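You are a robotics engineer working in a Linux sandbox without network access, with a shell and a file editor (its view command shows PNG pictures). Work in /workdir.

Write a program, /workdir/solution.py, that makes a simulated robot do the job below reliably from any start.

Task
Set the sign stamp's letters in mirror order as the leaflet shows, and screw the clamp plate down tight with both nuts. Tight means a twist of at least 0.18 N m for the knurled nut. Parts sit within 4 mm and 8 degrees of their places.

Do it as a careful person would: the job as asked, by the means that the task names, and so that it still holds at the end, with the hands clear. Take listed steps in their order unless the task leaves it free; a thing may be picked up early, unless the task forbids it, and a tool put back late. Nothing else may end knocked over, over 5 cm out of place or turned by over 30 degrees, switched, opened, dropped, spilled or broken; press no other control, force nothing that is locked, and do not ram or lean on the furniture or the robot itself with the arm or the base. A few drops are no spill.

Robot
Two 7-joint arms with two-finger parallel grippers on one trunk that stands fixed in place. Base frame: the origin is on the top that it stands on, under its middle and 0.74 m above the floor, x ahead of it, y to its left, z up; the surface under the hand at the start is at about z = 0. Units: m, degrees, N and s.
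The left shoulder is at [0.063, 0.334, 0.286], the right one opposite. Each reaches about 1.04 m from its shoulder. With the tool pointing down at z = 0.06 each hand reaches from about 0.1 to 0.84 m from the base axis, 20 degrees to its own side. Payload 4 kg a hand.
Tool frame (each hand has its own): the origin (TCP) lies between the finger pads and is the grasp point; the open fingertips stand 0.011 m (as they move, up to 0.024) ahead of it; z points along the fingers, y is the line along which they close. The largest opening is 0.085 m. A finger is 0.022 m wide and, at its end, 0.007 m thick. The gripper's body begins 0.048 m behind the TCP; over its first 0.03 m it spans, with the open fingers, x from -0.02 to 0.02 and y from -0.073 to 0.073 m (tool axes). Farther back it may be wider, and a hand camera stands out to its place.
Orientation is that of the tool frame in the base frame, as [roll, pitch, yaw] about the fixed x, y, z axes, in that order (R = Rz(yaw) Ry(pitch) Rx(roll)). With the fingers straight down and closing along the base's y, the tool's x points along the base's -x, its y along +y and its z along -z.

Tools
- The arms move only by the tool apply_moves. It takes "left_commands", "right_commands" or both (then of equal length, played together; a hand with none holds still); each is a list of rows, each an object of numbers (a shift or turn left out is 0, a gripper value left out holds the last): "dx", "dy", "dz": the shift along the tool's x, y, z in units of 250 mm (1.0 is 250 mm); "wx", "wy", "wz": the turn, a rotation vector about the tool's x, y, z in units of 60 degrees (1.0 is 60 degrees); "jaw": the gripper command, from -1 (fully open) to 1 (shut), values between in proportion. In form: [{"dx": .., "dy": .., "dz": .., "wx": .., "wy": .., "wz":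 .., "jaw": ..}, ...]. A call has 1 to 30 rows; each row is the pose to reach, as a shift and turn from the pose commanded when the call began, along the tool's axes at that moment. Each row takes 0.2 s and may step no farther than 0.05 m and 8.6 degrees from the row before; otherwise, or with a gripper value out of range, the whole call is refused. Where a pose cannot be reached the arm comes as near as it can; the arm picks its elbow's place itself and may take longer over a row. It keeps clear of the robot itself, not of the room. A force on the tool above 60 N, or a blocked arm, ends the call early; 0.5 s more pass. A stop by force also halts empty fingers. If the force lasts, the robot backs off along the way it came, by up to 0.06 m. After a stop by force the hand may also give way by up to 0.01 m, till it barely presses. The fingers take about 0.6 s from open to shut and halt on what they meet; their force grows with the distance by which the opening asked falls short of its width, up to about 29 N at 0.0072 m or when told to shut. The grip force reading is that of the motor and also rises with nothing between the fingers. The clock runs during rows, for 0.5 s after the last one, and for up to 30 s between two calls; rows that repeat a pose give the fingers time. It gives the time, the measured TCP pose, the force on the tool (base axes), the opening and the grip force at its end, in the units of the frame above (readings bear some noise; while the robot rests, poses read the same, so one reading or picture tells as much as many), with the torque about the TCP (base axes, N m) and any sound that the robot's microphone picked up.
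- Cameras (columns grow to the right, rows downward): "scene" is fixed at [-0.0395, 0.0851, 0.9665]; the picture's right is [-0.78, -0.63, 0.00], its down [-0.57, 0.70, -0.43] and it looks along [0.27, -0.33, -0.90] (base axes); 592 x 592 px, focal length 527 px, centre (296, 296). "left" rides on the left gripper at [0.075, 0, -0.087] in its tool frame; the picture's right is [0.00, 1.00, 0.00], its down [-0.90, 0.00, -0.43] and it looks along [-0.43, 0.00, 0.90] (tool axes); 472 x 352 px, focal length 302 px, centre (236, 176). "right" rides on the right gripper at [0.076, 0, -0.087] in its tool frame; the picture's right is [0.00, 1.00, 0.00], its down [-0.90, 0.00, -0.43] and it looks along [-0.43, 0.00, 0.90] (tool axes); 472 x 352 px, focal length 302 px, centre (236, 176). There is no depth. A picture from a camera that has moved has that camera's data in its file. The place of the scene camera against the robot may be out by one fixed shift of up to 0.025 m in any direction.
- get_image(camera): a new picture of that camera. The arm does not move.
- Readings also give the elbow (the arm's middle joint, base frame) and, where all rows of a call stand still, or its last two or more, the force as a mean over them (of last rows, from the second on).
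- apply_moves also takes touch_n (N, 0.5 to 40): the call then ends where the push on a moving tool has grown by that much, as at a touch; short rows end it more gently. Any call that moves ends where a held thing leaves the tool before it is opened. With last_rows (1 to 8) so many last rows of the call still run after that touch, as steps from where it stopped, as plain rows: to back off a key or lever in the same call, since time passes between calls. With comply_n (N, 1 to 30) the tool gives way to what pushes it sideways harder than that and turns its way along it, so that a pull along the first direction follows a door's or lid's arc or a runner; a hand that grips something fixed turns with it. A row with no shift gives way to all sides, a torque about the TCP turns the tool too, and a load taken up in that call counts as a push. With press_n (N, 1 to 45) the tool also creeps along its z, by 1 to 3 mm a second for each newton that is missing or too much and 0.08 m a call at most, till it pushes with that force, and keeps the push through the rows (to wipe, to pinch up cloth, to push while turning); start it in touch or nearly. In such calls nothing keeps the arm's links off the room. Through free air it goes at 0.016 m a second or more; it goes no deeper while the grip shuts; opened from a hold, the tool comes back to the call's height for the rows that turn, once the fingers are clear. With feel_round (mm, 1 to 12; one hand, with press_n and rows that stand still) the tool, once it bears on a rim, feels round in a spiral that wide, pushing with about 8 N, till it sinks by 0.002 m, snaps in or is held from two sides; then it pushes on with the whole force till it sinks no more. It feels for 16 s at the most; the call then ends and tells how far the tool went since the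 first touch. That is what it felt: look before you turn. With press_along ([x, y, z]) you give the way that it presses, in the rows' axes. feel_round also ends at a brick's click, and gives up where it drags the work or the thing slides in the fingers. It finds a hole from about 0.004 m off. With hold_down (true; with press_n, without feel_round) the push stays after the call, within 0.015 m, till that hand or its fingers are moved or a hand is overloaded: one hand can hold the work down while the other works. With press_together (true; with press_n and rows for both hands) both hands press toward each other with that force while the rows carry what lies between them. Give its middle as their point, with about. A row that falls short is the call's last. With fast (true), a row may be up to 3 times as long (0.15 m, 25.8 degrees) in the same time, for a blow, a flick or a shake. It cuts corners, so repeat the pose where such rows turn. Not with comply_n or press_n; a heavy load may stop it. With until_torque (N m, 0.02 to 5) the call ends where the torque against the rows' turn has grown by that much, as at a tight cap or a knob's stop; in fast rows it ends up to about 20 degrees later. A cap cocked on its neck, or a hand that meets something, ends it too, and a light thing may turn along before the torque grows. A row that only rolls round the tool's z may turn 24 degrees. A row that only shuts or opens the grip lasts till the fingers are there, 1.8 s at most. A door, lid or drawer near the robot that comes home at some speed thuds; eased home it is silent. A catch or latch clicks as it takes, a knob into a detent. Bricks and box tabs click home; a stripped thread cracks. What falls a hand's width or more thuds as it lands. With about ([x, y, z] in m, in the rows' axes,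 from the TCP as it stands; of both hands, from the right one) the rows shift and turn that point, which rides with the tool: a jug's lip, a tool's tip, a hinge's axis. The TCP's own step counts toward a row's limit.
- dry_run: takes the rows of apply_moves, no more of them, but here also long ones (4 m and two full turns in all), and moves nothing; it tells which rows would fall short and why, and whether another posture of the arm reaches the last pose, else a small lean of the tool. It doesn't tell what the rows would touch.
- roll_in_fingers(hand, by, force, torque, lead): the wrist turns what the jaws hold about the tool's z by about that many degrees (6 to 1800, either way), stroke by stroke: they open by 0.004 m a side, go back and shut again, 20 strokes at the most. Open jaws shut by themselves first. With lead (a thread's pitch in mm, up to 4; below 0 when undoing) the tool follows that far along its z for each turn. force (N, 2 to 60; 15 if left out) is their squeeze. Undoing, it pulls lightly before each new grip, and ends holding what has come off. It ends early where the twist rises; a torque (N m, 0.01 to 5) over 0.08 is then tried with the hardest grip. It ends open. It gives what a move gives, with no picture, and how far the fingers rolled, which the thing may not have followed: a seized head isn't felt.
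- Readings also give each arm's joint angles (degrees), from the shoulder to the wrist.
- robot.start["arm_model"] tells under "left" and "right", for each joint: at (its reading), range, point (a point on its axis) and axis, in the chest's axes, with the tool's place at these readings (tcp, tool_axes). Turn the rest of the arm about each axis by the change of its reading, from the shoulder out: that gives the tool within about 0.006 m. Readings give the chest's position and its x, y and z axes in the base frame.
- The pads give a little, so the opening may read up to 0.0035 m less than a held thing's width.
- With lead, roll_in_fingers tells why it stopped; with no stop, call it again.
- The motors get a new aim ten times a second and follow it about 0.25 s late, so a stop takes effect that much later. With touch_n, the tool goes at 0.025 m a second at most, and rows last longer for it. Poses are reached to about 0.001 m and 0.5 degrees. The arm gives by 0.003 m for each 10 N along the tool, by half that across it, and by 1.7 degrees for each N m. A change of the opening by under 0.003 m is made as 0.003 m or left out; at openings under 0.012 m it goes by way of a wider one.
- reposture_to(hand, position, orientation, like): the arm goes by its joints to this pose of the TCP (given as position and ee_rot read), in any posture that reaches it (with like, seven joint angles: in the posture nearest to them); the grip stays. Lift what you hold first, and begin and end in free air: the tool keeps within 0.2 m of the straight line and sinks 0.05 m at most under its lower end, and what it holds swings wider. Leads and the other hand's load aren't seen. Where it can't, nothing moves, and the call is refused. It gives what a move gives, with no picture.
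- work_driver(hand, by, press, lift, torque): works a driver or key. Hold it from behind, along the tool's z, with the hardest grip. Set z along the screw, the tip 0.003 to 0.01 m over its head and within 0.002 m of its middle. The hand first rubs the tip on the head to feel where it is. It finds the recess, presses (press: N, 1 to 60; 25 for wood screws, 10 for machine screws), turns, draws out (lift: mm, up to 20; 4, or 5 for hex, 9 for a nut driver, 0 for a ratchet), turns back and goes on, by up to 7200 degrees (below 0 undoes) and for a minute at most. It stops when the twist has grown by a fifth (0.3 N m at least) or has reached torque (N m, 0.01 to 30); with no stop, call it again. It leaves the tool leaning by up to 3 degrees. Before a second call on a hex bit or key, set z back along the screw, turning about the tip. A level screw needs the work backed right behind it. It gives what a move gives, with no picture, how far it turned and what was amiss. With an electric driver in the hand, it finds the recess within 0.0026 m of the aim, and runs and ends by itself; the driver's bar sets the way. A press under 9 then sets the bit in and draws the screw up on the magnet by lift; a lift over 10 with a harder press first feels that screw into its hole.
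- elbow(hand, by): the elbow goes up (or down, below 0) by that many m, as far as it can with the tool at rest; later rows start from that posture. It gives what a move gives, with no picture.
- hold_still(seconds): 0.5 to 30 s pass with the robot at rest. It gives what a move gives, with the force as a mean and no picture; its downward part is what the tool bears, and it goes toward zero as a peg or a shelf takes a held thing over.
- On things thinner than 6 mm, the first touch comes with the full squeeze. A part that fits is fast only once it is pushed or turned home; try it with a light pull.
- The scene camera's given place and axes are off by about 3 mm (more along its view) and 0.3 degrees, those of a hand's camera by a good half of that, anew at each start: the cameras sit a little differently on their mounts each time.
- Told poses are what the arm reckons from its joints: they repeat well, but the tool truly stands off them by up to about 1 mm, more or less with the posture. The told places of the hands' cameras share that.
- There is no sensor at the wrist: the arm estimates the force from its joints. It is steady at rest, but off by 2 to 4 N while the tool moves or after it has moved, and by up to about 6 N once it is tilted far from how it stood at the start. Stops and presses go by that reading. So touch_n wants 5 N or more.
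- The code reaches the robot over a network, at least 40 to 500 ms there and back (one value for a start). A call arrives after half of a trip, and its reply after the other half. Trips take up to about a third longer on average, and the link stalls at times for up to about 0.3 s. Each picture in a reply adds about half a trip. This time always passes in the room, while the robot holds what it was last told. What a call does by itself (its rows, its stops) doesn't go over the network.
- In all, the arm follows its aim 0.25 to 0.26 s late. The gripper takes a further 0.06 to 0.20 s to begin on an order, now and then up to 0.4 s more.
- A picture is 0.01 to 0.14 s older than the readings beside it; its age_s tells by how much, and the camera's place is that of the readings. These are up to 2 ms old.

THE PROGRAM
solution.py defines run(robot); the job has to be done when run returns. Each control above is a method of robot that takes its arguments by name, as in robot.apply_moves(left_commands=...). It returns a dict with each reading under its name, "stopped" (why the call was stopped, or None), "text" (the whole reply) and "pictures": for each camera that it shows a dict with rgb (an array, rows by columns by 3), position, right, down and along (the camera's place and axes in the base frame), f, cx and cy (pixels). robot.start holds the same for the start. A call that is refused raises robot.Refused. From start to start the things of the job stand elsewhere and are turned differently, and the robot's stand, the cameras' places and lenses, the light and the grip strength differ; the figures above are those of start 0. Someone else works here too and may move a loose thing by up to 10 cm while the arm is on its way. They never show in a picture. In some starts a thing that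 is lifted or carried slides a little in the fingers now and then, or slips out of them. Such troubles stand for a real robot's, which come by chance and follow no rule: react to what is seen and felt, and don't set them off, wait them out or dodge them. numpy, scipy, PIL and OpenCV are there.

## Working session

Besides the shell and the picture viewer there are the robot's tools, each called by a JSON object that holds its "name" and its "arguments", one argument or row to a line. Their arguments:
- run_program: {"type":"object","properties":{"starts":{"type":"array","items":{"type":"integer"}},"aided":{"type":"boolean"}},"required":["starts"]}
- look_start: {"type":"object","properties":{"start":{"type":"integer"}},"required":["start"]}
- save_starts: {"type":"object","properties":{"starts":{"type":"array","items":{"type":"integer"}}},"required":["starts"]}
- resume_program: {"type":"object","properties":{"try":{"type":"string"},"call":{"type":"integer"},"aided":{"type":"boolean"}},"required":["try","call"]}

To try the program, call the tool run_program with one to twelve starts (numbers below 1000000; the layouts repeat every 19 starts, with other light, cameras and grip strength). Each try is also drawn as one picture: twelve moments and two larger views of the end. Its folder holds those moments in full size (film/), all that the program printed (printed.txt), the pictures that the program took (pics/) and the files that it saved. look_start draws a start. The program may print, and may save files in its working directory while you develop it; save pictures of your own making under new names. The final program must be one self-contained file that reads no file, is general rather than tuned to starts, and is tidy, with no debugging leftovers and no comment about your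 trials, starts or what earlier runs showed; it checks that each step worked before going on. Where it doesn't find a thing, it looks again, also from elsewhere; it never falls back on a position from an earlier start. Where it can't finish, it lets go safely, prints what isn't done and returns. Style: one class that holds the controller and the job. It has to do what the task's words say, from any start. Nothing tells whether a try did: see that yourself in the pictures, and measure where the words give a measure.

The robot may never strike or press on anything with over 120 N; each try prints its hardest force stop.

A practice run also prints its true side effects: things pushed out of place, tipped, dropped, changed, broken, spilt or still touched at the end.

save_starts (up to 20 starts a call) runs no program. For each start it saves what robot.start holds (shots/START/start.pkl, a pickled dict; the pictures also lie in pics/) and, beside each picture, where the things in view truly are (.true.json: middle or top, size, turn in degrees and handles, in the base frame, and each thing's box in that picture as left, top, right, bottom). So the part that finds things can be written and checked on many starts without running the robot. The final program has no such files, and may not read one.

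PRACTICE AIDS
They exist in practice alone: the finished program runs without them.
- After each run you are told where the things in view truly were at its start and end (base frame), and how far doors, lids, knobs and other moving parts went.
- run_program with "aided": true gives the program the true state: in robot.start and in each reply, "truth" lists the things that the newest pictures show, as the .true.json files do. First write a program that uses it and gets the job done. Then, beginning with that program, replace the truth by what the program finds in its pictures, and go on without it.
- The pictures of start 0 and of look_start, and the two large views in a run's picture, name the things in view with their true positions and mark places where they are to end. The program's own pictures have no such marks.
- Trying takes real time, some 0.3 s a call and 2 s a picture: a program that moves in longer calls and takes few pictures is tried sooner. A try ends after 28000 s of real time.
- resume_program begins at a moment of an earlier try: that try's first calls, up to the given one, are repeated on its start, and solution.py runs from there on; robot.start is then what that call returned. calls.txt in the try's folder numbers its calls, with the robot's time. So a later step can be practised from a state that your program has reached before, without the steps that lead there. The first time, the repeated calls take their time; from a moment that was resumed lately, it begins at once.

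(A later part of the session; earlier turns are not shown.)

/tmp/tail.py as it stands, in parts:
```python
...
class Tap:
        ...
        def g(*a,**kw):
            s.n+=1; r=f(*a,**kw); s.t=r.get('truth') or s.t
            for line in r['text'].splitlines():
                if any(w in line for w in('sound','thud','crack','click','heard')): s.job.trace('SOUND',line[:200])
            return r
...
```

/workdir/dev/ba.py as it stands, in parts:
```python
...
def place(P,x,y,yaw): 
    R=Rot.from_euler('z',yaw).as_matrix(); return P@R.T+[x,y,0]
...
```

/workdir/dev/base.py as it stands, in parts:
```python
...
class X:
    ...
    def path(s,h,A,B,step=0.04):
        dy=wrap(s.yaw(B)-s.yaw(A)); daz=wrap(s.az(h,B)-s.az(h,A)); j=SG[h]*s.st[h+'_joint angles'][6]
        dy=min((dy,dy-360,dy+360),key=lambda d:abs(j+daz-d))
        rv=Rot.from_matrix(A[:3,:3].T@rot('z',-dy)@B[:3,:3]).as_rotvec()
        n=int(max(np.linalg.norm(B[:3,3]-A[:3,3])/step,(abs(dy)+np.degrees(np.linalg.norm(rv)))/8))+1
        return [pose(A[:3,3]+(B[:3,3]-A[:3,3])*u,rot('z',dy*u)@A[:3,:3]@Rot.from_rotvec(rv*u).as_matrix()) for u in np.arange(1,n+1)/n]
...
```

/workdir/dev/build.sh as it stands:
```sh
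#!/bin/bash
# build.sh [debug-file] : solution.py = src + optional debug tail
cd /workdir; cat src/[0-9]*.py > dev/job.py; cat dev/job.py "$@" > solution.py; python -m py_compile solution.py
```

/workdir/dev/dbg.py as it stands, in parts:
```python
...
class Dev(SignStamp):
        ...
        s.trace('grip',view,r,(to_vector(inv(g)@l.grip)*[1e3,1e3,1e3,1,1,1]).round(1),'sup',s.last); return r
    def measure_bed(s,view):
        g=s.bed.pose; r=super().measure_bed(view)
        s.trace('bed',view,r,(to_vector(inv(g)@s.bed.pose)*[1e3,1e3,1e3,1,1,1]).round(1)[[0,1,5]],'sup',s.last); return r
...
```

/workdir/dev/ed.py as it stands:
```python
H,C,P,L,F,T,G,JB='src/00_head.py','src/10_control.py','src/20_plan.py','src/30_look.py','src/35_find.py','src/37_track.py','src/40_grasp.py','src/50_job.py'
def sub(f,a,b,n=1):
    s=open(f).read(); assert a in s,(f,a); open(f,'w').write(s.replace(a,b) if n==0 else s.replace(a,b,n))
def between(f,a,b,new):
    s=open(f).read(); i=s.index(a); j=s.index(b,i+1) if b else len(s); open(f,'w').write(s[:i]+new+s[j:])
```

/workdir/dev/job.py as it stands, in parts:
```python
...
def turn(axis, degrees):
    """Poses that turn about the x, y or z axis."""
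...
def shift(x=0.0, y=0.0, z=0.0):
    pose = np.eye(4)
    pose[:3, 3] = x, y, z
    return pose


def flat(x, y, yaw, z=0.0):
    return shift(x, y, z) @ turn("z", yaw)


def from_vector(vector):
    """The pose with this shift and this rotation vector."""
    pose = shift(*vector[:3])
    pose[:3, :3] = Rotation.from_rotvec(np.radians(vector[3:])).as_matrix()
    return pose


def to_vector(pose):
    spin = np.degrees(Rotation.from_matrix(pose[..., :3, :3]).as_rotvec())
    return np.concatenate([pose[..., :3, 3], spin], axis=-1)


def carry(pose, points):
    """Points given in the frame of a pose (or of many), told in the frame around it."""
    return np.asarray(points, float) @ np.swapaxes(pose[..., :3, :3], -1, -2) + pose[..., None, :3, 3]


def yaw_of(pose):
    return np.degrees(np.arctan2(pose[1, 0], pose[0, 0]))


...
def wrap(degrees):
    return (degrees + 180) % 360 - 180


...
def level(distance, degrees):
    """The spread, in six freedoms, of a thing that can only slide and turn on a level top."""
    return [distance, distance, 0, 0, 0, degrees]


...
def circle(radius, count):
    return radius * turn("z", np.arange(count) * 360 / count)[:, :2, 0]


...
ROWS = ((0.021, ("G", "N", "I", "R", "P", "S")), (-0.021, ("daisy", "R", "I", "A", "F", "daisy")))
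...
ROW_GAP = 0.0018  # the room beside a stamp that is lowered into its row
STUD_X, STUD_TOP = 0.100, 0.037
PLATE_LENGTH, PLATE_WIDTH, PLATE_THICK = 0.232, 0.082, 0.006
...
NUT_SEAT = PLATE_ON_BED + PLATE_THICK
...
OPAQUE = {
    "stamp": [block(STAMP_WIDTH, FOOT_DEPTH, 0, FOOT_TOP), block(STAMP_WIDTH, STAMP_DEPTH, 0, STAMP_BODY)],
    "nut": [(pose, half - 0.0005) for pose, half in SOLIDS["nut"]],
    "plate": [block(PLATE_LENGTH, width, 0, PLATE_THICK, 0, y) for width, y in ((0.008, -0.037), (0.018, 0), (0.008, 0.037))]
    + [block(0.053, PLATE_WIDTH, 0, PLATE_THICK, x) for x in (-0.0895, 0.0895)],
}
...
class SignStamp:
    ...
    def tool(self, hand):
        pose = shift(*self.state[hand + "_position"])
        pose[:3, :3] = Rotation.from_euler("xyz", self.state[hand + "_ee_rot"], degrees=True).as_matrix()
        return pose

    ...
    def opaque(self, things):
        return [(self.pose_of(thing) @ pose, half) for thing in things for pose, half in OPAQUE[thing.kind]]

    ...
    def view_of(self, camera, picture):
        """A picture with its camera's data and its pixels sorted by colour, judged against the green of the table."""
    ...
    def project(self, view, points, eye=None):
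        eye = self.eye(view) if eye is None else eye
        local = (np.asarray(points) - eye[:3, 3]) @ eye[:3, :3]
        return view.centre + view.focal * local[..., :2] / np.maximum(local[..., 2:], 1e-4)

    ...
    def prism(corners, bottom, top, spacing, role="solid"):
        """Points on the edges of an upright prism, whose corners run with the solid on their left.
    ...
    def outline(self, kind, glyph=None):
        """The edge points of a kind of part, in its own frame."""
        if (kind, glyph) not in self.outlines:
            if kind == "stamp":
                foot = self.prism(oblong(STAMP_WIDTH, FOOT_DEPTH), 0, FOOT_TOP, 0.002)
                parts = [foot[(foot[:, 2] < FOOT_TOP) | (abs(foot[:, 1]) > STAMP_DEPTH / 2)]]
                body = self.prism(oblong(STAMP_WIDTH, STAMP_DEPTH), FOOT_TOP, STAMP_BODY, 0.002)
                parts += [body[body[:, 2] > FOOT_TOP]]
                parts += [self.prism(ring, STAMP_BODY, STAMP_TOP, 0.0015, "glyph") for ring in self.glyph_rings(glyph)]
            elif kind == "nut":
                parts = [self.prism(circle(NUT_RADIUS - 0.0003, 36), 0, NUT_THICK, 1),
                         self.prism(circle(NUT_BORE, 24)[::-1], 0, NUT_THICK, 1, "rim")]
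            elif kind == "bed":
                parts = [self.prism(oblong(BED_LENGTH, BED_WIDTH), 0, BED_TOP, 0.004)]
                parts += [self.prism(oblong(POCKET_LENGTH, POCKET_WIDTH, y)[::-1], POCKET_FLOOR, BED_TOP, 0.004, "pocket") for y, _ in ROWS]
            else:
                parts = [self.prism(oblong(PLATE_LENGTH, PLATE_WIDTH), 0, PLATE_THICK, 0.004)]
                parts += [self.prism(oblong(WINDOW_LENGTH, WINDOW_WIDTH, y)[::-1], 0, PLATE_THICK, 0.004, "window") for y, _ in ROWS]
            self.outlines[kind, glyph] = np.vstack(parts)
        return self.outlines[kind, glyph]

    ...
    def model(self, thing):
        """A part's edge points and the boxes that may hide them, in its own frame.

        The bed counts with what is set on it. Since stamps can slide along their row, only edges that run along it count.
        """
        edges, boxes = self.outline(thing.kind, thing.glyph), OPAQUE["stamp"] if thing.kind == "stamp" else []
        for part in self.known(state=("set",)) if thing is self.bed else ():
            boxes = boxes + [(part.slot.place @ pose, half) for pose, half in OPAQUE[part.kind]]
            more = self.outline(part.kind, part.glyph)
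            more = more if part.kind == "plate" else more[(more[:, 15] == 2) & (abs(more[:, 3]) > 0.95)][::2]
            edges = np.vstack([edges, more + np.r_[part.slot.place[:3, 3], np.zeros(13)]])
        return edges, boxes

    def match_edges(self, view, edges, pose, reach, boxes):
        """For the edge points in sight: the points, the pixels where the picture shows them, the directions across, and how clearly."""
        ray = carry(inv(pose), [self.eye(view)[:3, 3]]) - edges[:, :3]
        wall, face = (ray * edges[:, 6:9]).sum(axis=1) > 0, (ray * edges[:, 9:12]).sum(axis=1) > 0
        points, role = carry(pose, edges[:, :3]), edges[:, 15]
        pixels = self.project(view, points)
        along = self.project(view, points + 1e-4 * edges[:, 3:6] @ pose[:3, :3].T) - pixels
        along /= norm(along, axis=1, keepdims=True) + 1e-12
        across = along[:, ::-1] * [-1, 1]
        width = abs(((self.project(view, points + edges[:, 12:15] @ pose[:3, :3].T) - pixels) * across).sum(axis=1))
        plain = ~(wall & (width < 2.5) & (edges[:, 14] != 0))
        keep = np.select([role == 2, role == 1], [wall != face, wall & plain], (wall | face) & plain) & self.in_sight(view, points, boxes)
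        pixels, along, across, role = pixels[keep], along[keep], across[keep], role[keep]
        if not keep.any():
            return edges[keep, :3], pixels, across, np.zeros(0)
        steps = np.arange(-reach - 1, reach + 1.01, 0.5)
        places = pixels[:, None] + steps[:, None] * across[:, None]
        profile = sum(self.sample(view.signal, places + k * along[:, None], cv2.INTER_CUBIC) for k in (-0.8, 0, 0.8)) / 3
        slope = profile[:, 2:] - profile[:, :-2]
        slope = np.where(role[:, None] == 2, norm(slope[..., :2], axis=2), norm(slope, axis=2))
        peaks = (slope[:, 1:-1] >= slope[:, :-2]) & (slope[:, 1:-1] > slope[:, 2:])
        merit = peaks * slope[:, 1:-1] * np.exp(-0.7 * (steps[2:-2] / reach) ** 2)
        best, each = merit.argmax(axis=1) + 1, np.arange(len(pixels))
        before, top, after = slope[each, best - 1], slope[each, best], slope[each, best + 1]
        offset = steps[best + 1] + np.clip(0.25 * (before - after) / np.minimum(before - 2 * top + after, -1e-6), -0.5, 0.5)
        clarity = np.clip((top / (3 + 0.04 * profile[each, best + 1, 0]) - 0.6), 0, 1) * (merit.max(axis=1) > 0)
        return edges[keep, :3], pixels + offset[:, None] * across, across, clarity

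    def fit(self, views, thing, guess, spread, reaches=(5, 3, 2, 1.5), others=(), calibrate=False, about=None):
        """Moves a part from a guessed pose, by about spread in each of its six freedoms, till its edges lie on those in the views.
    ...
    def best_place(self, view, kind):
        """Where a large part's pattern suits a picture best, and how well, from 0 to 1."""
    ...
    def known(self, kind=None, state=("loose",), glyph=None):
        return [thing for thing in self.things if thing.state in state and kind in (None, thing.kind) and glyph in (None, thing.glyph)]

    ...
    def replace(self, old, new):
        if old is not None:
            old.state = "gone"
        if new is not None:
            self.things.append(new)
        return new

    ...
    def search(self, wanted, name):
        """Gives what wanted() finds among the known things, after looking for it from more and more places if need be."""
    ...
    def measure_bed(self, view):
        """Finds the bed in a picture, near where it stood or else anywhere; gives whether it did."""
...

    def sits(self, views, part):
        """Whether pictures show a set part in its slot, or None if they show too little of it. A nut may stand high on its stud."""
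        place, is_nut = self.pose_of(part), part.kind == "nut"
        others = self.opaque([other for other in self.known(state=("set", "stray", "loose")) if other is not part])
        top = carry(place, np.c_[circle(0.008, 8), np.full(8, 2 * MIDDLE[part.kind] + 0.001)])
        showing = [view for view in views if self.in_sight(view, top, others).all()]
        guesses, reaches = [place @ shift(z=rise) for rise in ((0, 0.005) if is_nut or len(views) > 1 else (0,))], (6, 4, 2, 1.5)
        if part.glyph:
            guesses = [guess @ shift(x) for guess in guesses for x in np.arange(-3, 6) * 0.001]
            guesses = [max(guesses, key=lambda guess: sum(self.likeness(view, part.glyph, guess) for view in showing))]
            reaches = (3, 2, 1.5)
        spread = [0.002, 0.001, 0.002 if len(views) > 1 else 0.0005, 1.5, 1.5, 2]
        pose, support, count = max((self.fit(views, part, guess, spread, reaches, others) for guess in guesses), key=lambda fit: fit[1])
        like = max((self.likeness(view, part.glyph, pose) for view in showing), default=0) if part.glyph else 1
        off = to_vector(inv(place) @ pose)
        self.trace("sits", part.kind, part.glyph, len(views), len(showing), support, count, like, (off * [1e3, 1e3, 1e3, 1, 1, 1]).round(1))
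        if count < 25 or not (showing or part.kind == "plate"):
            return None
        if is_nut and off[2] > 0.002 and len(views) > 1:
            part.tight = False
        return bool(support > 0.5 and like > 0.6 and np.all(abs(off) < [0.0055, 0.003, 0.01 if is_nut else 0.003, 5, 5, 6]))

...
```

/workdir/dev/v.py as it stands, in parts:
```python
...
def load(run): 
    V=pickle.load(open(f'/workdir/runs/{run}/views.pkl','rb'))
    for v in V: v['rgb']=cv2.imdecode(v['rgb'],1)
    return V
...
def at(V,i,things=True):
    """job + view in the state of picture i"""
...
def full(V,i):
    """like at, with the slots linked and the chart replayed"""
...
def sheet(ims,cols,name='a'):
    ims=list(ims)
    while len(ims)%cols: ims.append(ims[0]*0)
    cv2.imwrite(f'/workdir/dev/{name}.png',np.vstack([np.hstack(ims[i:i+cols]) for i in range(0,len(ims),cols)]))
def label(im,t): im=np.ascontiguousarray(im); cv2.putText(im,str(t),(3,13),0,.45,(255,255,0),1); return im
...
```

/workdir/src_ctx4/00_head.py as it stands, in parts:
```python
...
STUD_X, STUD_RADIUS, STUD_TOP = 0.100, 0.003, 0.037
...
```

View /workdir/dev/a.png

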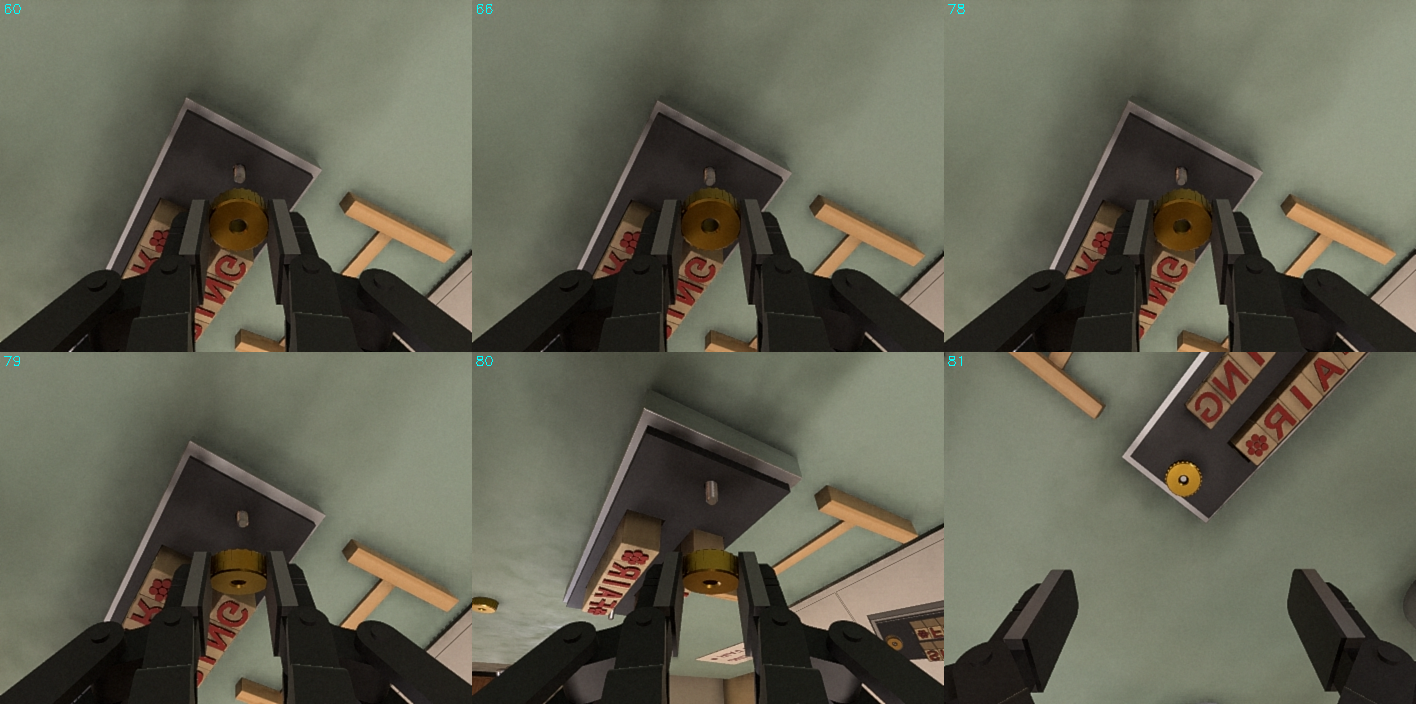

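```bash
cd /workdir && grep -E "mount|^ *33[0-9].*observe" runs/025_start15/log.txt | cut -c1-200; cat runs/025_start15/pics/389_right.json | tr -d ' \n' | head -c 700; echo; ls runs/025_start15 runs/025_start15/pics/389*; cat dev/t13.py
```

```text
 43   61.2 mount right [-1.02, 2.37, -0.19, 0.14, 0.06, 0.05] [0.9924 544] P(0.3070 -0.0272 -0.0000 y-90.4 l0.0)
 56   81.8 mount left [-0.26, 0.05, -3.11, -0.08, -0.06, -0.03] [0.9779 641] P(0.3066 -0.0262 -0.0000 y-90.4 l0.0)
335  563.7 observe right view59 nn
{"position":[0.2722,0.1377,0.183],"right":[0.8812,0.4729,0.002],"down":[0.4257,-0.7951,0.432],"along":[0.2059,-0.3798,-0.9019],"f":301.7,"cx":236.0,"cy":176.0,"age_s":0.028}
runs/025_start15/pics/389_right.json
runs/025_start15/pics/389_right.png

runs/025_start15:
calls.txt
film
film.png
log.txt
pics
printed.txt
solution.py
import sys,re; sys.path.insert(0,'/workdir/dev')
from v import *
def over(J,w,items,z=1.5):
    im=cv2.resize(w.rgb[...,::-1],None,fx=z,fy=z,interpolation=cv2.INTER_CUBIC)
    for t,pose,others in items:
        P,px,ac,cl=J.match_edges(w,J.outline(t.kind,t.glyph),pose,1.5,others)
        for u,m,c in zip(J.project(w,carry(pose,P)),px,cl): cv2.circle(im,tuple(((u*z-.5)*16).astype(int).tolist()),18,(255,0,0) if c>.3 and norm(u-m)<1 else (0,255,255),-1,cv2.LINE_AA,4)
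    return im
if __name__=='__main__':
    ims=[]
    for r in ('021_start5','021_start6'):
        V=load(r); L=open(f'runs/{r}/log.txt').read()
        for i in map(int,re.findall(r'bed view(\d+) .*\n.*check nut',L)):
            J,w=at(V,i); J.measure_bed(w); S=J.known(state=('set',)); O=lambda x:[s for t in S if t is not x for s in J.opaque(t)]
            tb=[t for t in V[i]['truth'] if t['name']=='type bed'][0]; print(r,i,J.bed.pose[:2,3],yaw_of(J.bed.pose),tb['centre'],tb['yaw'])
            ims.append(over(J,w,[(J.bed,J.bed.pose,O(None))]+[(t,J.pose_of(t),O(t)) for t in S if t.kind!='stamp']))
    sheet(ims,2)
```

```bash
cd /workdir && cat > dev/t20.py <<'E'
from v import *
import re,json,glob,os
def over(J,w,pose,z=2):
    im=cv2.resize(w.rgb[...,::-1],None,fx=z,fy=z,interpolation=cv2.INTER_CUBIC); im=np.uint8(255*(im/255)**.7)
    edges,own=J.model(J.bed); others=J.opaque(J.known(state=("held", "stray", "loose")))
    P,px,ac,cl=J.match_edges(w,edges,pose,1.5,[*others,*[(pose@p,h) for p,h in own]])
    for u,m,c in zip(J.project(w,carry(pose,P)),px,cl): cv2.circle(im,tuple(((u*z-.5)*16).astype(int).tolist()),20,(255,0,0) if c>.3 and norm(u-m)<1 else (0,255,255),-1,cv2.LINE_AA,4)
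    return im
def case15(k):
    V=load('025_start4'); L=open('runs/025_start4/log.txt').read(); i=int(re.search(r'seat_nut[\s\S]*?grip view(\d+)',L).group(1)); v=V[i]
    F=sorted(glob.glob('runs/025_start15/pics/*.png'),key=lambda f:int(os.path.basename(f).split('_')[0]))
    J,w=at(V,i); h=v['hand']; C=inv(J.tool(h))@w.told
    p=json.load(open(F[k][:-3]+'json')); p['rgb']=cv2.imread(F[k])[...,::-1]
    told=shift(*p['position']); told[:3,:3]=np.transpose([p['right'],p['down'],p['along']]); T=told@inv(C)
    J.state=dict(J.state); J.state['right_position']=T[:3,3]; J.state['right_ee_rot']=Rotation.from_matrix(T[:3,:3]).as_euler('xyz',degrees=True); J.state['right_gripper_width']=0.0255
    J.held[h].hand='right'; J.held={'left':None,'right':J.held[h]}
    J.mount['right']=from_vector(np.array([-1.02e-3, 2.37e-3, -0.19e-3, 0.14, 0.06, 0.05])); J.table_tint={}
    J.things=[t for t in J.things if t.state!='loose']
    w=J.view_of('right',p); w.rgb=p['rgb']; J.bed.pose=flat(0.307,-0.0272,-90.4)
    return J,w
if __name__=='__main__':
    ims=[]
    for k in (60,78):
        J,w=case15(k); g=J.bed.pose
        for dx in (-0.006,-0.004,-0.002,0,0.002,0.004):
            pose,s,n=J.fit([w],J.bed,g@shift(dx),level(0.002,1),others=J.opaque(J.known(state=('held',))))
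            print(k,dx,(to_vector(inv(g)@pose)*[1e3,1e3,1e3,1,1,1])[[0,1,5]],round(s,2),n)
        pose,s,n=J.fit([w],J.bed,g,level(0.002,1),others=J.opaque(J.known(state=('held',))))
        ims.append(over(J,w,pose,3)[200:1056,200:1100])
    sheet(ims,2)
E
python dev/t20.py
```

```text
60 -0.006 [-6.033  1.039  0.329] 0.49 192
60 -0.004 [-2.378  0.525  0.042] 0.42 187
60 -0.002 [-0.79   0.391 -0.041] 0.5 187
60 0 [-0.763  0.372 -0.053] 0.51 186
60 0.002 [0.156 0.462 0.001] 0.44 186
60 0.004 [4.721 1.245 0.253] 0.56 179
78 -0.006 [-6.252  1.09   0.391] 0.5 189
78 -0.004 [-2.602  0.464  0.049] 0.41 187
78 -0.002 [-0.957  0.346 -0.027] 0.55 186
78 0 [-0.938  0.346 -0.026] 0.54 186
78 0.002 [-0.053  0.368 -0.016] 0.48 186
78 0.004 [4.956 1.16  0.243] 0.68 181
```

View /workdir/dev/a.png

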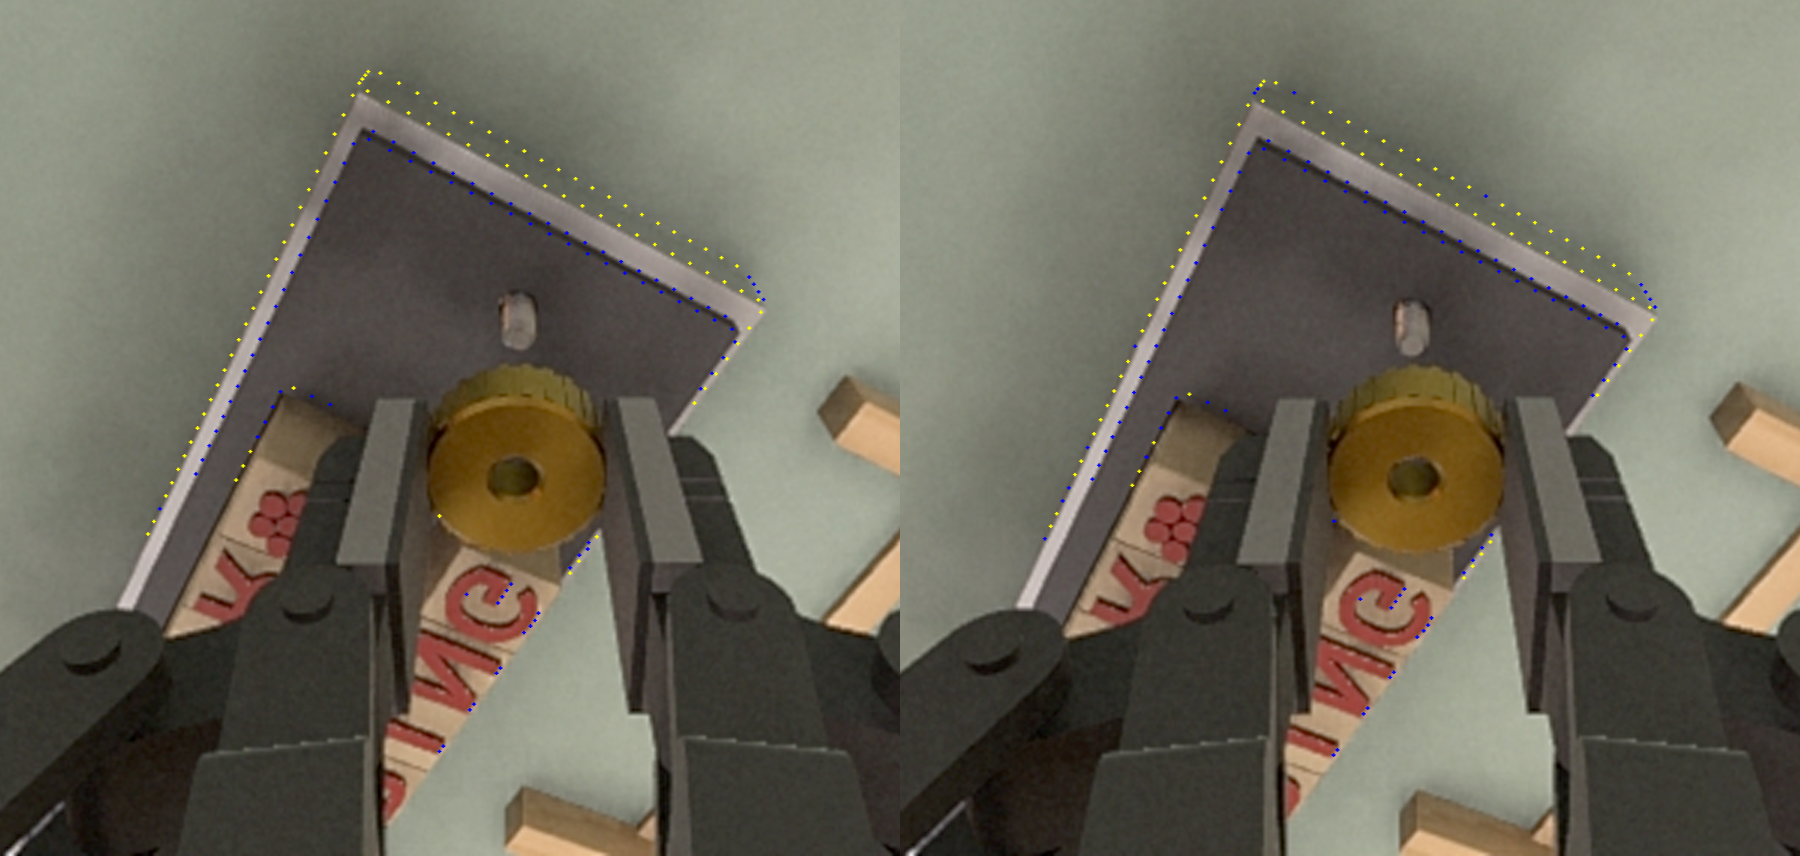

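```bash
cd /workdir && tail -3 runs/025_start15/calls.txt; cat runs/025_start15/printed.txt | tail -5; tail -3 runs/025_start15/log.txt | cut -c1-200; ls runs/025_start15/pics | sed 's/_.*//' | sort -n | tail -1; tail -2 runs/025_start11/calls.txt; tail -3 runs/025_start11/printed.txt; for r in 025_start4 025_start13; do awk '{print $4}' runs/$r/calls.txt | sort | uniq -c | tr '\n' ' '; echo; done
cat > dev/t21.py <<'E'
import pickle,glob,numpy as np,os
for f in sorted(glob.glob('/workdir/runs/*/views.pkl')):
    r=f.split('/')[-2]
    if r<'018': continue
    V=pickle.load(open(f,'rb')); last={}; out=[]
    for i,v in enumerate(V):
        held=[t for t in v['things'] if t['state']=='held']
        for t in v['truth'] or ():
            c=np.array(t.get('centre',t.get('top',[0,0,0]))); k=t['name']
            if k in last and np.linalg.norm(c[:2]-last[k][0][:2])>0.01 and abs(c[2]-last[k][0][2])<0.002 and not last[k][2] and last[k][0][2]<0.025:
                out.append('%s v%d-%d t%.0f d%.0f'%(k,last[k][1],i,v['state']['t'],1e3*np.linalg.norm(c[:2]-last[k][0][:2])))
            last[k]=(c,i,False)
    print(r,out[:6])
E
python dev/t21.py
```

```text
1197 1825.1 s apply_moves
1198 1826.4 s elbow
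1199 1826.5 s get_image
1195 1820.9  observe right view260 GGGINNNRRnp
1198 1826.4  elbow right dt 1.3 40.4 -> 31.7 moved 0.0003742 
1199 1826.4  observe right view261 GGGINNNRRnp
1267
1154 1409.1 s dry_run
1155 1412.9 s apply_moves
Not done, since too much went wrong: the clamp plate is not in place; the left nut is not in place; the right nut is not in place.
end t 1412.9 cpu 192
    474 apply_moves      60 dry_run       9 elbow      69 get_image 
    499 apply_moves      73 dry_run      13 elbow      78 get_image       3 reposture_to 
019_start0 []Traceback (most recent call last):
  File "/workdir/dev/t21.py", line 8, in <module>
    for t in v['truth'] or ():
             ~^^^^^^^^^
KeyError: 'truth'
```

```bash
cd /workdir && sed -i "s/for t in v\['truth'\] or ()/for t in v.get('truth') or ()/" dev/t21.py && python dev/t21.py | grep -v '\[\]' | cut -c1-260
```

```text
021_start3 ['letter i stamp v0-0 t0 d243', 'letter r stamp v0-0 t0 d85', 'daisy stamp v0-0 t0 d365', 'knurled nut v0-0 t0 d732', 'letter r stamp v0-1 t0 d85', 'letter i stamp v0-1 t0 d243']
021_start4 ['letter r stamp v0-0 t0 d114', 'knurled nut v0-0 t0 d573', 'letter r stamp v0-1 t0 d114', 'letter r stamp v1-1 t0 d114', 'knurled nut v0-1 t0 d573', 'knurled nut v1-1 t0 d573']
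021_start5 ['letter i stamp v0-0 t0 d152', 'letter r stamp v0-0 t0 d143', 'daisy stamp v0-0 t0 d402', 'knurled nut v0-0 t0 d388', 'letter r stamp v0-1 t0 d143', 'letter i stamp v0-1 t0 d152']
021_start6 ['letter i stamp v0-0 t0 d231', 'letter r stamp v0-0 t0 d166', 'daisy stamp v0-0 t0 d452', 'knurled nut v0-0 t0 d501', 'letter r stamp v0-1 t0 d166', 'letter i stamp v0-1 t0 d231']
022_start10 ['letter i stamp v0-0 t0 d300', 'letter r stamp v0-0 t0 d213', 'daisy stamp v0-0 t0 d547', 'knurled nut v0-0 t0 d329', 'letter r stamp v0-1 t0 d213', 'letter i stamp v0-1 t0 d300']
022_start4 ['letter r stamp v0-0 t0 d114', 'knurled nut v0-0 t0 d573', 'letter r stamp v0-1 t0 d114', 'letter r stamp v1-1 t0 d114', 'knurled nut v0-1 t0 d573', 'knurled nut v1-1 t0 d573']
022_start7 ['letter i stamp v0-0 t0 d231', 'daisy stamp v0-0 t0 d549', 'letter i stamp v0-1 t0 d231', 'daisy stamp v0-1 t0 d549', 'letter i stamp v1-1 t0 d231', 'daisy stamp v1-1 t0 d549']
023_start1 ['letter i stamp v0-0 t0 d343', 'letter r stamp v0-0 t0 d177', 'daisy stamp v0-0 t0 d476', 'knurled nut v0-0 t0 d197', 'letter r stamp v0-1 t0 d177', 'letter i stamp v0-1 t0 d343']
023_start3 ['letter i stamp v0-0 t0 d243', 'letter r stamp v0-0 t0 d85', 'daisy stamp v0-0 t0 d365', 'knurled nut v0-0 t0 d732', 'letter r stamp v0-1 t0 d85', 'letter i stamp v0-1 t0 d243']
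023_start4 ['letter r stamp v0-0 t0 d114', 'knurled nut v0-0 t0 d573', 'letter r stamp v0-1 t0 d114', 'letter r stamp v1-1 t0 d114', 'knurled nut v0-1 t0 d573', 'knurled nut v1-1 t0 d573']
023_start8 ['letter i stamp v0-0 t0 d72', 'letter r stamp v0-0 t0 d225', 'daisy stamp v0-0 t0 d715', 'knurled nut v0-0 t0 d180', 'letter r stamp v0-1 t0 d225', 'letter i stamp v0-1 t0 d72']
024_start4 ['knurled nut v0-0 t571 d573', 'knurled nut v0-1 t583 d573', 'knurled nut v1-1 t583 d573', 'knurled nut v1-2 t660 d573', 'knurled nut v2-2 t660 d573', 'knurled nut v2-3 t674 d573']
025_start1 ['letter i stamp v0-0 t0 d343', 'letter r stamp v0-0 t0 d177', 'daisy stamp v0-0 t0 d476', 'knurled nut v0-0 t0 d197', 'letter r stamp v0-1 t0 d177', 'letter i stamp v0-1 t0 d343']
025_start10 ['letter i stamp v0-0 t0 d300', 'letter r stamp v0-0 t0 d213', 'daisy stamp v0-0 t0 d547', 'knurled nut v0-0 t0 d329', 'letter r stamp v0-1 t0 d213', 'letter i stamp v0-1 t0 d300']
025_start11 ['letter i stamp v0-0 t0 d282', 'letter r stamp v0-0 t0 d271', 'daisy stamp v0-0 t0 d425', 'knurled nut v0-0 t0 d187', 'letter r stamp v0-1 t0 d271', 'letter i stamp v0-1 t0 d282']
025_start13 ['letter i stamp v0-0 t0 d256', 'letter r stamp v0-0 t0 d185', 'daisy stamp v0-0 t0 d466', 'knurled nut v0-0 t0 d296', 'letter r stamp v0-1 t0 d185', 'letter i stamp v0-1 t0 d256']
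025_start14 ['letter i stamp v0-0 t0 d84', 'letter r stamp v0-0 t0 d166', 'daisy stamp v0-0 t0 d636', 'knurled nut v0-0 t0 d441', 'letter r stamp v0-1 t0 d166', 'letter i stamp v0-1 t0 d84']
025_start4 ['letter r stamp v0-0 t0 d114', 'knurled nut v0-0 t0 d573', 'letter r stamp v0-1 t0 d114', 'letter r stamp v1-1 t0 d114', 'knurled nut v0-1 t0 d573', 'knurled nut v1-1 t0 d573']
025_start9 ['letter i stamp v0-0 t0 d111', 'letter r stamp v0-0 t0 d338', 'daisy stamp v0-0 t0 d302', 'knurled nut v0-0 t0 d339', 'letter r stamp v0-1 t0 d338', 'letter i stamp v0-1 t0 d111']
```

```bash
cd /workdir && cat > dev/t21.py <<'E'
import pickle,glob,numpy as np,os,sys
for f in sorted(glob.glob('/workdir/runs/*/views.pkl')):
    r=f.split('/')[-2]
    if r<sys.argv[1]: continue
    V=pickle.load(open(f,'rb')); seen={}; out=[]
    for i,v in enumerate(V):
        for t in v.get('truth') or ():
            c=np.array(t.get('centre',t.get('top',[0,0,0]))); k=t['name']; S=seen.setdefault(k,[])
            cap=2 if any(w in k for w in(' i ',' r ','daisy','nut')) else 1
            if c[2]>0.021 and ('stamp' in k or 'nut' in k or 'plate' in k): continue
            d=min([np.linalg.norm(c[:2]-s[:2]) for s in S]+[9])
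            if d>0.012:
                if len(S)>=cap: out.append('%s v%d t%.0f d%.0f'%(k.replace(' stamp','').replace('letter ',''),i,v['state']['t'],1e3*d))
                S.append(c)
    print(r,out[:5])
E
python dev/t21.py 021| cut -c1-200
```

```text
021_start3 ['n v23 t146 d45']
021_start4 ['g v19 t124 d101']
021_start5 ['g v18 t101 d82', 's v36 t265 d86', 'daisy v58 t474 d81', 'knurled nut v75 t776 d83']
021_start6 []
022_start10 ['i v27 t232 d43', 'a v47 t382 d24', 's v55 t442 d19', 'r v68 t545 d68']
022_start4 ['g v17 t97 d54', 'f v40 t308 d350', 'knurled nut v44 t332 d268', 'r v48 t351 d65', 's v56 t418 d81']
022_start7 ['yarn peg v6 t27 d45', 'n v22 t146 d53', 'p v30 t222 d126', 'i v38 t290 d61', 'daisy v42 t326 d216']
023_start1 ['n v21 t135 d94', 'p v33 t268 d83', 'i v47 t392 d35']
023_start3 ['p v33 t237 d113', 'i v49 t376 d74', 'knurled nut v72 t748 d112', 'knurled nut v74 t763 d82']
023_start4 ['daisy v52 t456 d75', 'daisy v56 t531 d75', 'clamp plate v67 t695 d285', 'i v78 t759 d137', 'f v83 t796 d343']
023_start8 ['f v51 t395 d94', 'daisy v57 t465 d153']
024_start4 ['clamp plate v22 t1491 d263']
025_start1 ['g v17 t96 d59', 'g v18 t98 d12', 'p v33 t253 d170', 'i v48 t416 d146']
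025_start10 ['g v17 t112 d80', 'r v41 t396 d75']
025_start11 ['n v21 t115 d83', 'r v42 t299 d66', 'i v48 t355 d84', 'f v57 t448 d86', 'clamp plate v67 t590 d42']
025_start13 ['p v33 t272 d68', 's v39 t371 d82', 'i v51 t516 d121']
025_start14 ['n v23 t147 d88', 'daisy v56 t463 d103']
025_start4 ['daisy v52 t450 d105']
025_start9 ['p v31 t233 d282', 's v37 t281 d66', 'r v46 t355 d57', 'i v52 t406 d210', 'a v58 t465 d407']
```

```bash
cd /workdir && cp -r src src_ctx6 && cat dev/ed.py && cat > dev/t22.py <<'E'
from v import *
import re
# covered bed: error at the studs against truth, from perturbed guesses
rng=np.random.default_rng(0); tot=[]
for r in sys.argv[1:]:
    V=load(r); L=open(f'runs/{r}/log.txt').read(); E=[]
    for i in list(map(int,re.findall(r'bed view(\d+)',L))):
        J,w=at(V,i); B=[t for t in V[i]['truth'] if 'bed' in t['name']]
        if not B or not J.known('plate',('set',)): continue
        old=J.bed.pose; T=flat(*B[0]['centre'][:2],B[0]['yaw']); 
        if abs(wrap(yaw_of(T)-yaw_of(old)))>90: T=T@turn('z',180)
        sx=STUD_X*np.sign((inv(T)@w.tool)[0,3]); R=[]
        for k in range(4):
            J.bed.pose=old@shift(*(rng.normal(size=2)*0.0015*(k>0))); ok=J.measure_bed(w)
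            R.append([*((inv(T@shift(sx))@J.bed.pose@shift(sx))[:2,3]*1e3),*J.last,ok])
        R=np.array(R); E.append([i,bool(any(J.held.values())),*R[0],norm(R[:,:2]-R[0,:2],axis=1).max(),R[:,4].sum()])
    E=np.array(E); tot.append(E); print(r,' | '.join('%d%s %.1f %.1f s%.2f d%.1f%s'%(e[0],'n'*int(e[1]),e[2],e[3],e[4],e[7],'' if e[8]==4 else ' FAIL') for e in E))
E=np.vstack(tot); print('rms',np.sqrt((E[:,2:4]**2).mean(0)),'nut',np.sqrt((E[E[:,1]>0,2:4]**2).mean(0)),'min sup',E[:,4].min())
E
python dev/t22.py 025_start{1,4,9,10,13,14}
```

```text
H,C,P,L,F,T,G,JB='src/00_head.py','src/10_control.py','src/20_plan.py','src/30_look.py','src/35_find.py','src/37_track.py','src/40_grasp.py','src/50_job.py'
def sub(f,a,b,n=1):
    s=open(f).read(); assert a in s,(f,a); open(f,'w').write(s.replace(a,b) if n==0 else s.replace(a,b,n))
def between(f,a,b,new):
    s=open(f).read(); i=s.index(a); j=s.index(b,i+1) if b else len(s); open(f,'w').write(s[:i]+new+s[j:])
025_start1 65 -1.5 1.3 s0.91 d0.0 | 67n -1.3 0.2 s0.70 d0.5 | 68n -0.1 -0.0 s0.71 d9.1 FAIL | 69 -0.2 -1.3 s0.85 d0.0 | 70 0.5 -1.5 s0.76 d0.0 | 72n -0.3 0.5 s0.88 d0.0 | 73 -0.7 -1.0 s0.84 d0.0 | 74 -0.5 -1.2 s0.85 d0.0 | 75 0.2 -1.7 s0.72 d0.0 | 76 -0.4 -0.1 s0.88 d0.0 | 77 -1.2 -0.1 s0.91 d0.0
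025_start4 60 1.2 0.0 s0.90 d0.1 | 62n 0.5 0.5 s0.84 d0.0 | 63 0.9 0.2 s0.91 d0.1 | 64 0.9 0.7 s0.81 d0.0 | 66n -0.1 -0.4 s0.92 d2.5 | 67 -0.7 -0.7 s0.89 d1.7 | 68 -0.2 -0.5 s0.93 d0.0 | 69 0.8 0.9 s0.82 d0.0 | 70 0.6 0.4 s0.97 d0.0 | 71 0.2 0.2 s0.98 d0.1
025_start9 72 -0.3 -0.6 s0.82 d0.1 | 74n 0.4 0.1 s0.58 d1.2 | 75 0.3 -0.3 s0.78 d0.2 | 76 4.0 0.2 s0.70 d3.8 | 78n 0.3 0.1 s0.61 d2.4 | 79 -0.1 -0.1 s0.82 d0.3 | 80 -1.8 -0.1 s0.72 d1.0 | 81 -0.9 0.0 s0.73 d0.5 | 82 -0.8 -0.3 s0.79 d0.0 | 83 -2.5 -0.8 s0.69 d0.1 | 84 -0.4 -0.6 s0.59 d1.0 | 85 -0.5 -0.3 s0.74 d0.1 | 86 -0.7 -1.6 s0.81 d0.0
025_start10 62 -0.1 0.5 s0.87 d1.7 | 64n -1.0 0.7 s0.77 d0.1 | 65 -0.3 -0.1 s0.77 d0.9 | 66 -1.0 1.0 s0.78 d0.2 | 68n -0.2 -1.3 s0.82 d0.0 | 69 0.5 -1.2 s0.83 d3.2 | 70 0.5 -1.4 s0.83 d0.0 | 71 -0.0 1.4 s0.78 d0.2 | 72 -0.9 -1.2 s0.94 d0.1 | 73 -0.2 0.5 s0.85 d0.2
025_start13 69 0.1 1.3 s0.83 d0.7 | 71n 1.1 1.0 s0.86 d0.1 | 72 -0.4 2.0 s0.89 d0.0 | 73 0.4 1.5 s0.85 d0.0 | 75n -0.2 1.6 s0.82 d0.1 | 76 -1.0 2.3 s0.85 d0.0 | 77 -0.5 1.6 s0.79 d0.2 | 78 0.9 1.7 s0.84 d0.0 | 79 0.5 2.0 s0.85 d0.0 | 80 0.8 2.2 s0.88 d0.0
025_start14 64 2.6 -1.0 s0.86 d1.0 | 66n 2.5 -0.7 s0.70 d1.6 | 67 1.9 -0.7 s0.93 d0.0 | 68 2.7 -0.0 s0.80 d1.3 | 71 2.1 1.1 s0.87 d0.0 | 72 2.2 1.0 s0.92 d0.1 | 74n 1.7 0.7 s0.99 d0.0 | 75 2.0 0.2 s0.81 d0.5 | 76 2.5 0.3 s0.92 d0.0 | 77 2.4 -0.5 s0.80 d1.0 | 78 2.3 0.2 s0.95 d0.0 | 79 2.5 0.4 s0.88 d0.1
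rms [1.303 0.996] nut [1.021 0.744] min sup 0.5838884711265564
```

```bash
cd /workdir && python - <<'E'
import sys; sys.path.insert(0,'dev')
from ed import *
sub(H,"STUD_X, STUD_TOP = 0.100, 0.037","STUD_X, STUD_TOP, STUD_RADIUS = 0.100, 0.037, 0.003")
sub(L,'''"pocket") for y, _ in ROWS]
''','''"pocket") for y, _ in ROWS]
                parts += [self.prism(circle(STUD_RADIUS, 24) + [x, 0], 0, STUD_TOP, 1, "rim") for x in (-STUD_X, STUD_X)]
''')
between(L,'''        The bed counts with what is set on it.''','''    def match_edges''','''        The bed counts with the glyphs set on it. Since stamps can slide along their row, only edges that run along it count.
        """
        edges, boxes = self.outline(thing.kind, thing.glyph), OPAQUE["stamp"] if thing.kind == "stamp" else []
        for part in self.known(state=("set",)) if thing is self.bed else ():
            boxes = boxes + [(part.slot.place @ pose, half) for pose, half in OPAQUE[part.kind]]
            more = self.outline(part.kind, part.glyph)
            edges = np.vstack([edges, more[(more[:, 15] == 2) & (abs(more[:, 3]) > 0.95)][::2] + np.r_[part.slot.place[:3, 3], np.zeros(13)]])
        return edges, boxes

''')
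between(JB,'''    def measure_bed''','''    def sits''','''    def fit_bed(self, view, guess, spread, reaches):
        """Fits the bed near a guessed pose. A plate on it has some play there, so it is fitted first, by itself."""
        others, fits = self.opaque(self.known(state=("held", "stray", "loose"))), []
        for plate in self.known("plate", ("set",)):
            move = guess @ inv(self.bed.pose)
            rest = [(move @ pose, half) for pose, half in self.opaque(self.known("stamp", ("set",)) + self.known("nut", ("set",)))]
            fits.append(self.fit([view], plate, guess @ plate.slot.place, spread, reaches, others + rest))
            guess, spread, reaches = fits[0][0] @ inv(plate.slot.place), level(0.001, 0.5), (3, 2, 1.5)
        fits.append(self.fit([view], self.bed, guess, spread, reaches, others))
        count = sum(fit[2] for fit in fits)
        return fits[-1][0], sum(fit[1] * fit[2] for fit in fits) / max(count, 1), count

    def measure_bed(self, view):
        """Finds the bed in a picture, near where it stood or else anywhere; gives whether it did."""
        pose, support, count = self.fit_bed(view, self.bed.pose, level(0.002, 1), (5, 3, 2, 1.5))
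        if support < 0.85:
            found, bar = self.best_place(view, "bed")[1], support + 0.08
            found = found @ turn("z", 180 * (abs(wrap(yaw_of(found) - yaw_of(self.bed.pose))) > 90))
            for guess, x, y in itertools.product((self.bed.pose, found), (0, -0.005, 0.005), (0, -0.005, 0.005)):
                other = self.fit_bed(view, guess @ shift(x, y), level(0.003, 2), (6, 4, 2, 1.5))
                if other[1] > max(bar, support) and other[2] > max(0.6 * count * (guess is not found), 80):
                    pose, support, count = other
        self.last = support, count
        if support > 0.55 and count > 40:
            self.bed.pose = pose
        return support > 0.55 and count > 40

''')
E
bash dev/build.sh dev/dbg.py; cat > dev/t23.py <<'E'
from t20 import *
for k in (60,66,72,78,79):
    J,w=case15(k); g=J.bed.pose; out=[]
    for dx in (-0.006,-0.004,-0.002,0,0.002,0.004):
        pose,s,n=J.fit_bed(w,g@shift(dx),level(0.002,1),(5,3,2,1.5))
        out.append('%s %.2f'%((to_vector(inv(g@shift(-.1))@pose@shift(-.1))*1e3)[:2].round(1),s))
    print(k,*out)
E
python dev/t23.py; python dev/t22.py 025_start{1,4,9,10,13,14}
```

```text
60 [-6.2  1.2] 0.53 [-1.5  1.2] 0.53 [-1.5  1.2] 0.54 [0.2 1.2] 0.71 [0.2 1.2] 0.71 [4.7 1.2] 0.56
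66 [-6.1  1.1] 0.52 [-1.9  1.1] 0.50 [-1.7  1. ] 0.51 [0.1 1. ] 0.73 [0.1 1. ] 0.73 [4.9 1.1] 0.69
72 [-6.3  1.1] 0.55 [-2.5  1. ] 0.51 [-2.4  1. ] 0.52 [-0.1  1.1] 0.73 [-0.1  1.1] 0.72 [4.8 1.1] 0.65
78 [-5.6  1.2] 0.53 [-2.1  1. ] 0.51 [-2.1  0.9] 0.51 [-0.   1.1] 0.73 [-0.   1.1] 0.73 [4.7 1.1] 0.60
79 [-6.   0.9] 0.51 [-3.1  0.9] 0.51 [0.  0.9] 0.63 [0.1 0.9] 0.73 [0.1 0.9] 0.73 [0.1 0.9] 0.73
025_start1 65 -0.9 1.5 s0.91 d0.2 | 67n -0.7 -0.0 s0.72 d0.0 | 68n 0.0 -0.2 s0.69 d0.0 | 69 0.3 -1.2 s0.85 d0.0 | 70 0.8 -1.2 s0.77 d0.5 | 72n -0.2 0.2 s0.93 d0.0 | 73 -0.7 -1.3 s0.85 d0.1 | 74 -0.3 -1.3 s0.86 d0.0 | 75 0.2 -1.6 s0.74 d0.0 | 76 -0.2 -0.1 s0.83 d0.1 | 77 -2.0 -0.3 s0.87 d0.0
025_start4 60 2.3 -0.2 s0.92 d1.6 | 62n 0.9 0.2 s0.85 d0.0 | 63 1.0 0.1 s0.92 d0.0 | 64 1.0 0.5 s0.79 d0.3 | 66n -0.6 -0.6 s0.90 d0.0 | 67 -1.7 -0.9 s0.86 d0.1 | 68 -0.1 -0.7 s0.93 d0.0 | 69 0.9 0.7 s0.76 d0.0 | 70 1.5 0.4 s0.94 d0.1 | 71 -0.6 0.1 s0.94 d0.0
025_start9 72 0.5 -0.3 s0.90 d0.5 | 74n 0.3 0.1 s0.69 d0.2 | 75 0.4 0.3 s0.82 d0.0 | 76 0.2 0.3 s0.71 d0.0 | 78n -2.1 0.1 s0.60 d0.0 | 79 0.2 0.2 s0.89 d0.0 | 80 -1.1 -0.2 s0.77 d0.0 | 81 -1.2 0.2 s0.90 d0.1 | 82 -0.9 -0.1 s0.81 d1.1 | 83 -2.0 -0.8 s0.76 d0.0 | 84 -0.0 -1.3 s0.67 d0.1 | 85 -0.8 0.0 s0.90 d0.0 | 86 -0.7 -1.5 s0.85 d0.0
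025_start10 62 0.3 0.4 s0.86 d2.3 | 64n -0.6 0.5 s0.80 d0.0 | 65 -0.2 -0.2 s0.79 d0.0 | 66 -0.7 0.9 s0.75 d0.0 | 68n 0.2 -1.3 s0.74 d0.0 | 69 -2.7 -1.4 s0.71 d0.4 | 70 -1.0 -1.6 s0.75 d1.5 | 71 0.3 1.4 s0.82 d0.0 | 72 -1.1 -1.2 s0.91 d0.3 | 73 0.2 0.3 s0.88 d0.0
025_start13 69 -0.7 1.3 s0.81 d1.8 | 71n 0.9 1.0 s0.83 d2.6 | 72 -0.5 2.1 s0.88 d0.0 | 73 0.3 1.4 s0.84 d0.0 | 75n -0.3 1.5 s0.82 d0.2 | 76 -1.1 2.4 s0.85 d0.0 | 77 -0.5 1.5 s0.85 d0.1 | 78 0.9 1.7 s0.83 d0.0 | 79 0.4 2.0 s0.82 d0.0 | 80 1.4 2.2 s0.87 d0.0
025_start14 64 3.2 -0.9 s0.89 d0.0 | 66n 4.1 -0.7 s0.67 d1.6 | 67 1.8 -0.5 s0.93 d0.0 | 68 2.6 0.0 s0.81 d0.6 | 71 2.0 1.0 s0.85 d0.0 | 72 2.3 0.8 s0.90 d0.0 | 74n 1.3 0.4 s0.86 d0.0 | 75 1.5 -0.2 s0.82 d0.2 | 76 2.1 0.2 s0.86 d0.0 | 77 1.1 -0.5 s0.77 d1.8 | 78 2.1 0.2 s0.91 d0.0 | 79 3.0 0.5 s0.87 d0.1
rms [1.352 0.993] nut [1.411 0.696] min sup 0.6011361281077067
```

```bash
cd /workdir && cat > dev/t24.py <<'E'
from t20 import *
ims=[]
cases=[(r,i) for r,I in (('025_start1',(67,72)),('025_start4',(62,66)),('025_start9',(74,78)),('025_start10',(64,68)),('025_start13',(71,75)),('025_start14',(66,74))) for i in I]
C={}
for r,i in cases:
    if r not in C: C={r:load(r)}
    J,w=at(C[r],i); J.measure_bed(w); sx=STUD_X*np.sign((inv(J.bed.pose)@w.tool)[0,3])
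    c=np.int32(J.project(w,carry(J.bed.pose,[[sx,0,.031]]))[0]); z=5; h=36
    im=cv2.resize(w.rgb[c[1]-h:c[1]+h,c[0]-24:c[0]+24,::-1],None,fx=z,fy=z,interpolation=cv2.INTER_CUBIC); im=np.uint8(255*(im/255)**.7)
    for zz in (STUD_TOP,NUT_SEAT):
      for u in J.project(w,carry(J.bed.pose,np.c_[circle(.003,12)+[sx,0],np.full(12,zz)])): cv2.circle(im,tuple((((u-c+[24,h])*z-.5)*16).astype(int).tolist()),16,(0,255,255),-1,cv2.LINE_AA,4)
    ims.append(label(im,r[4:]+' %d'%i))
sheet(ims,6)
E
python dev/t24.py
```

```text
(no output)
```

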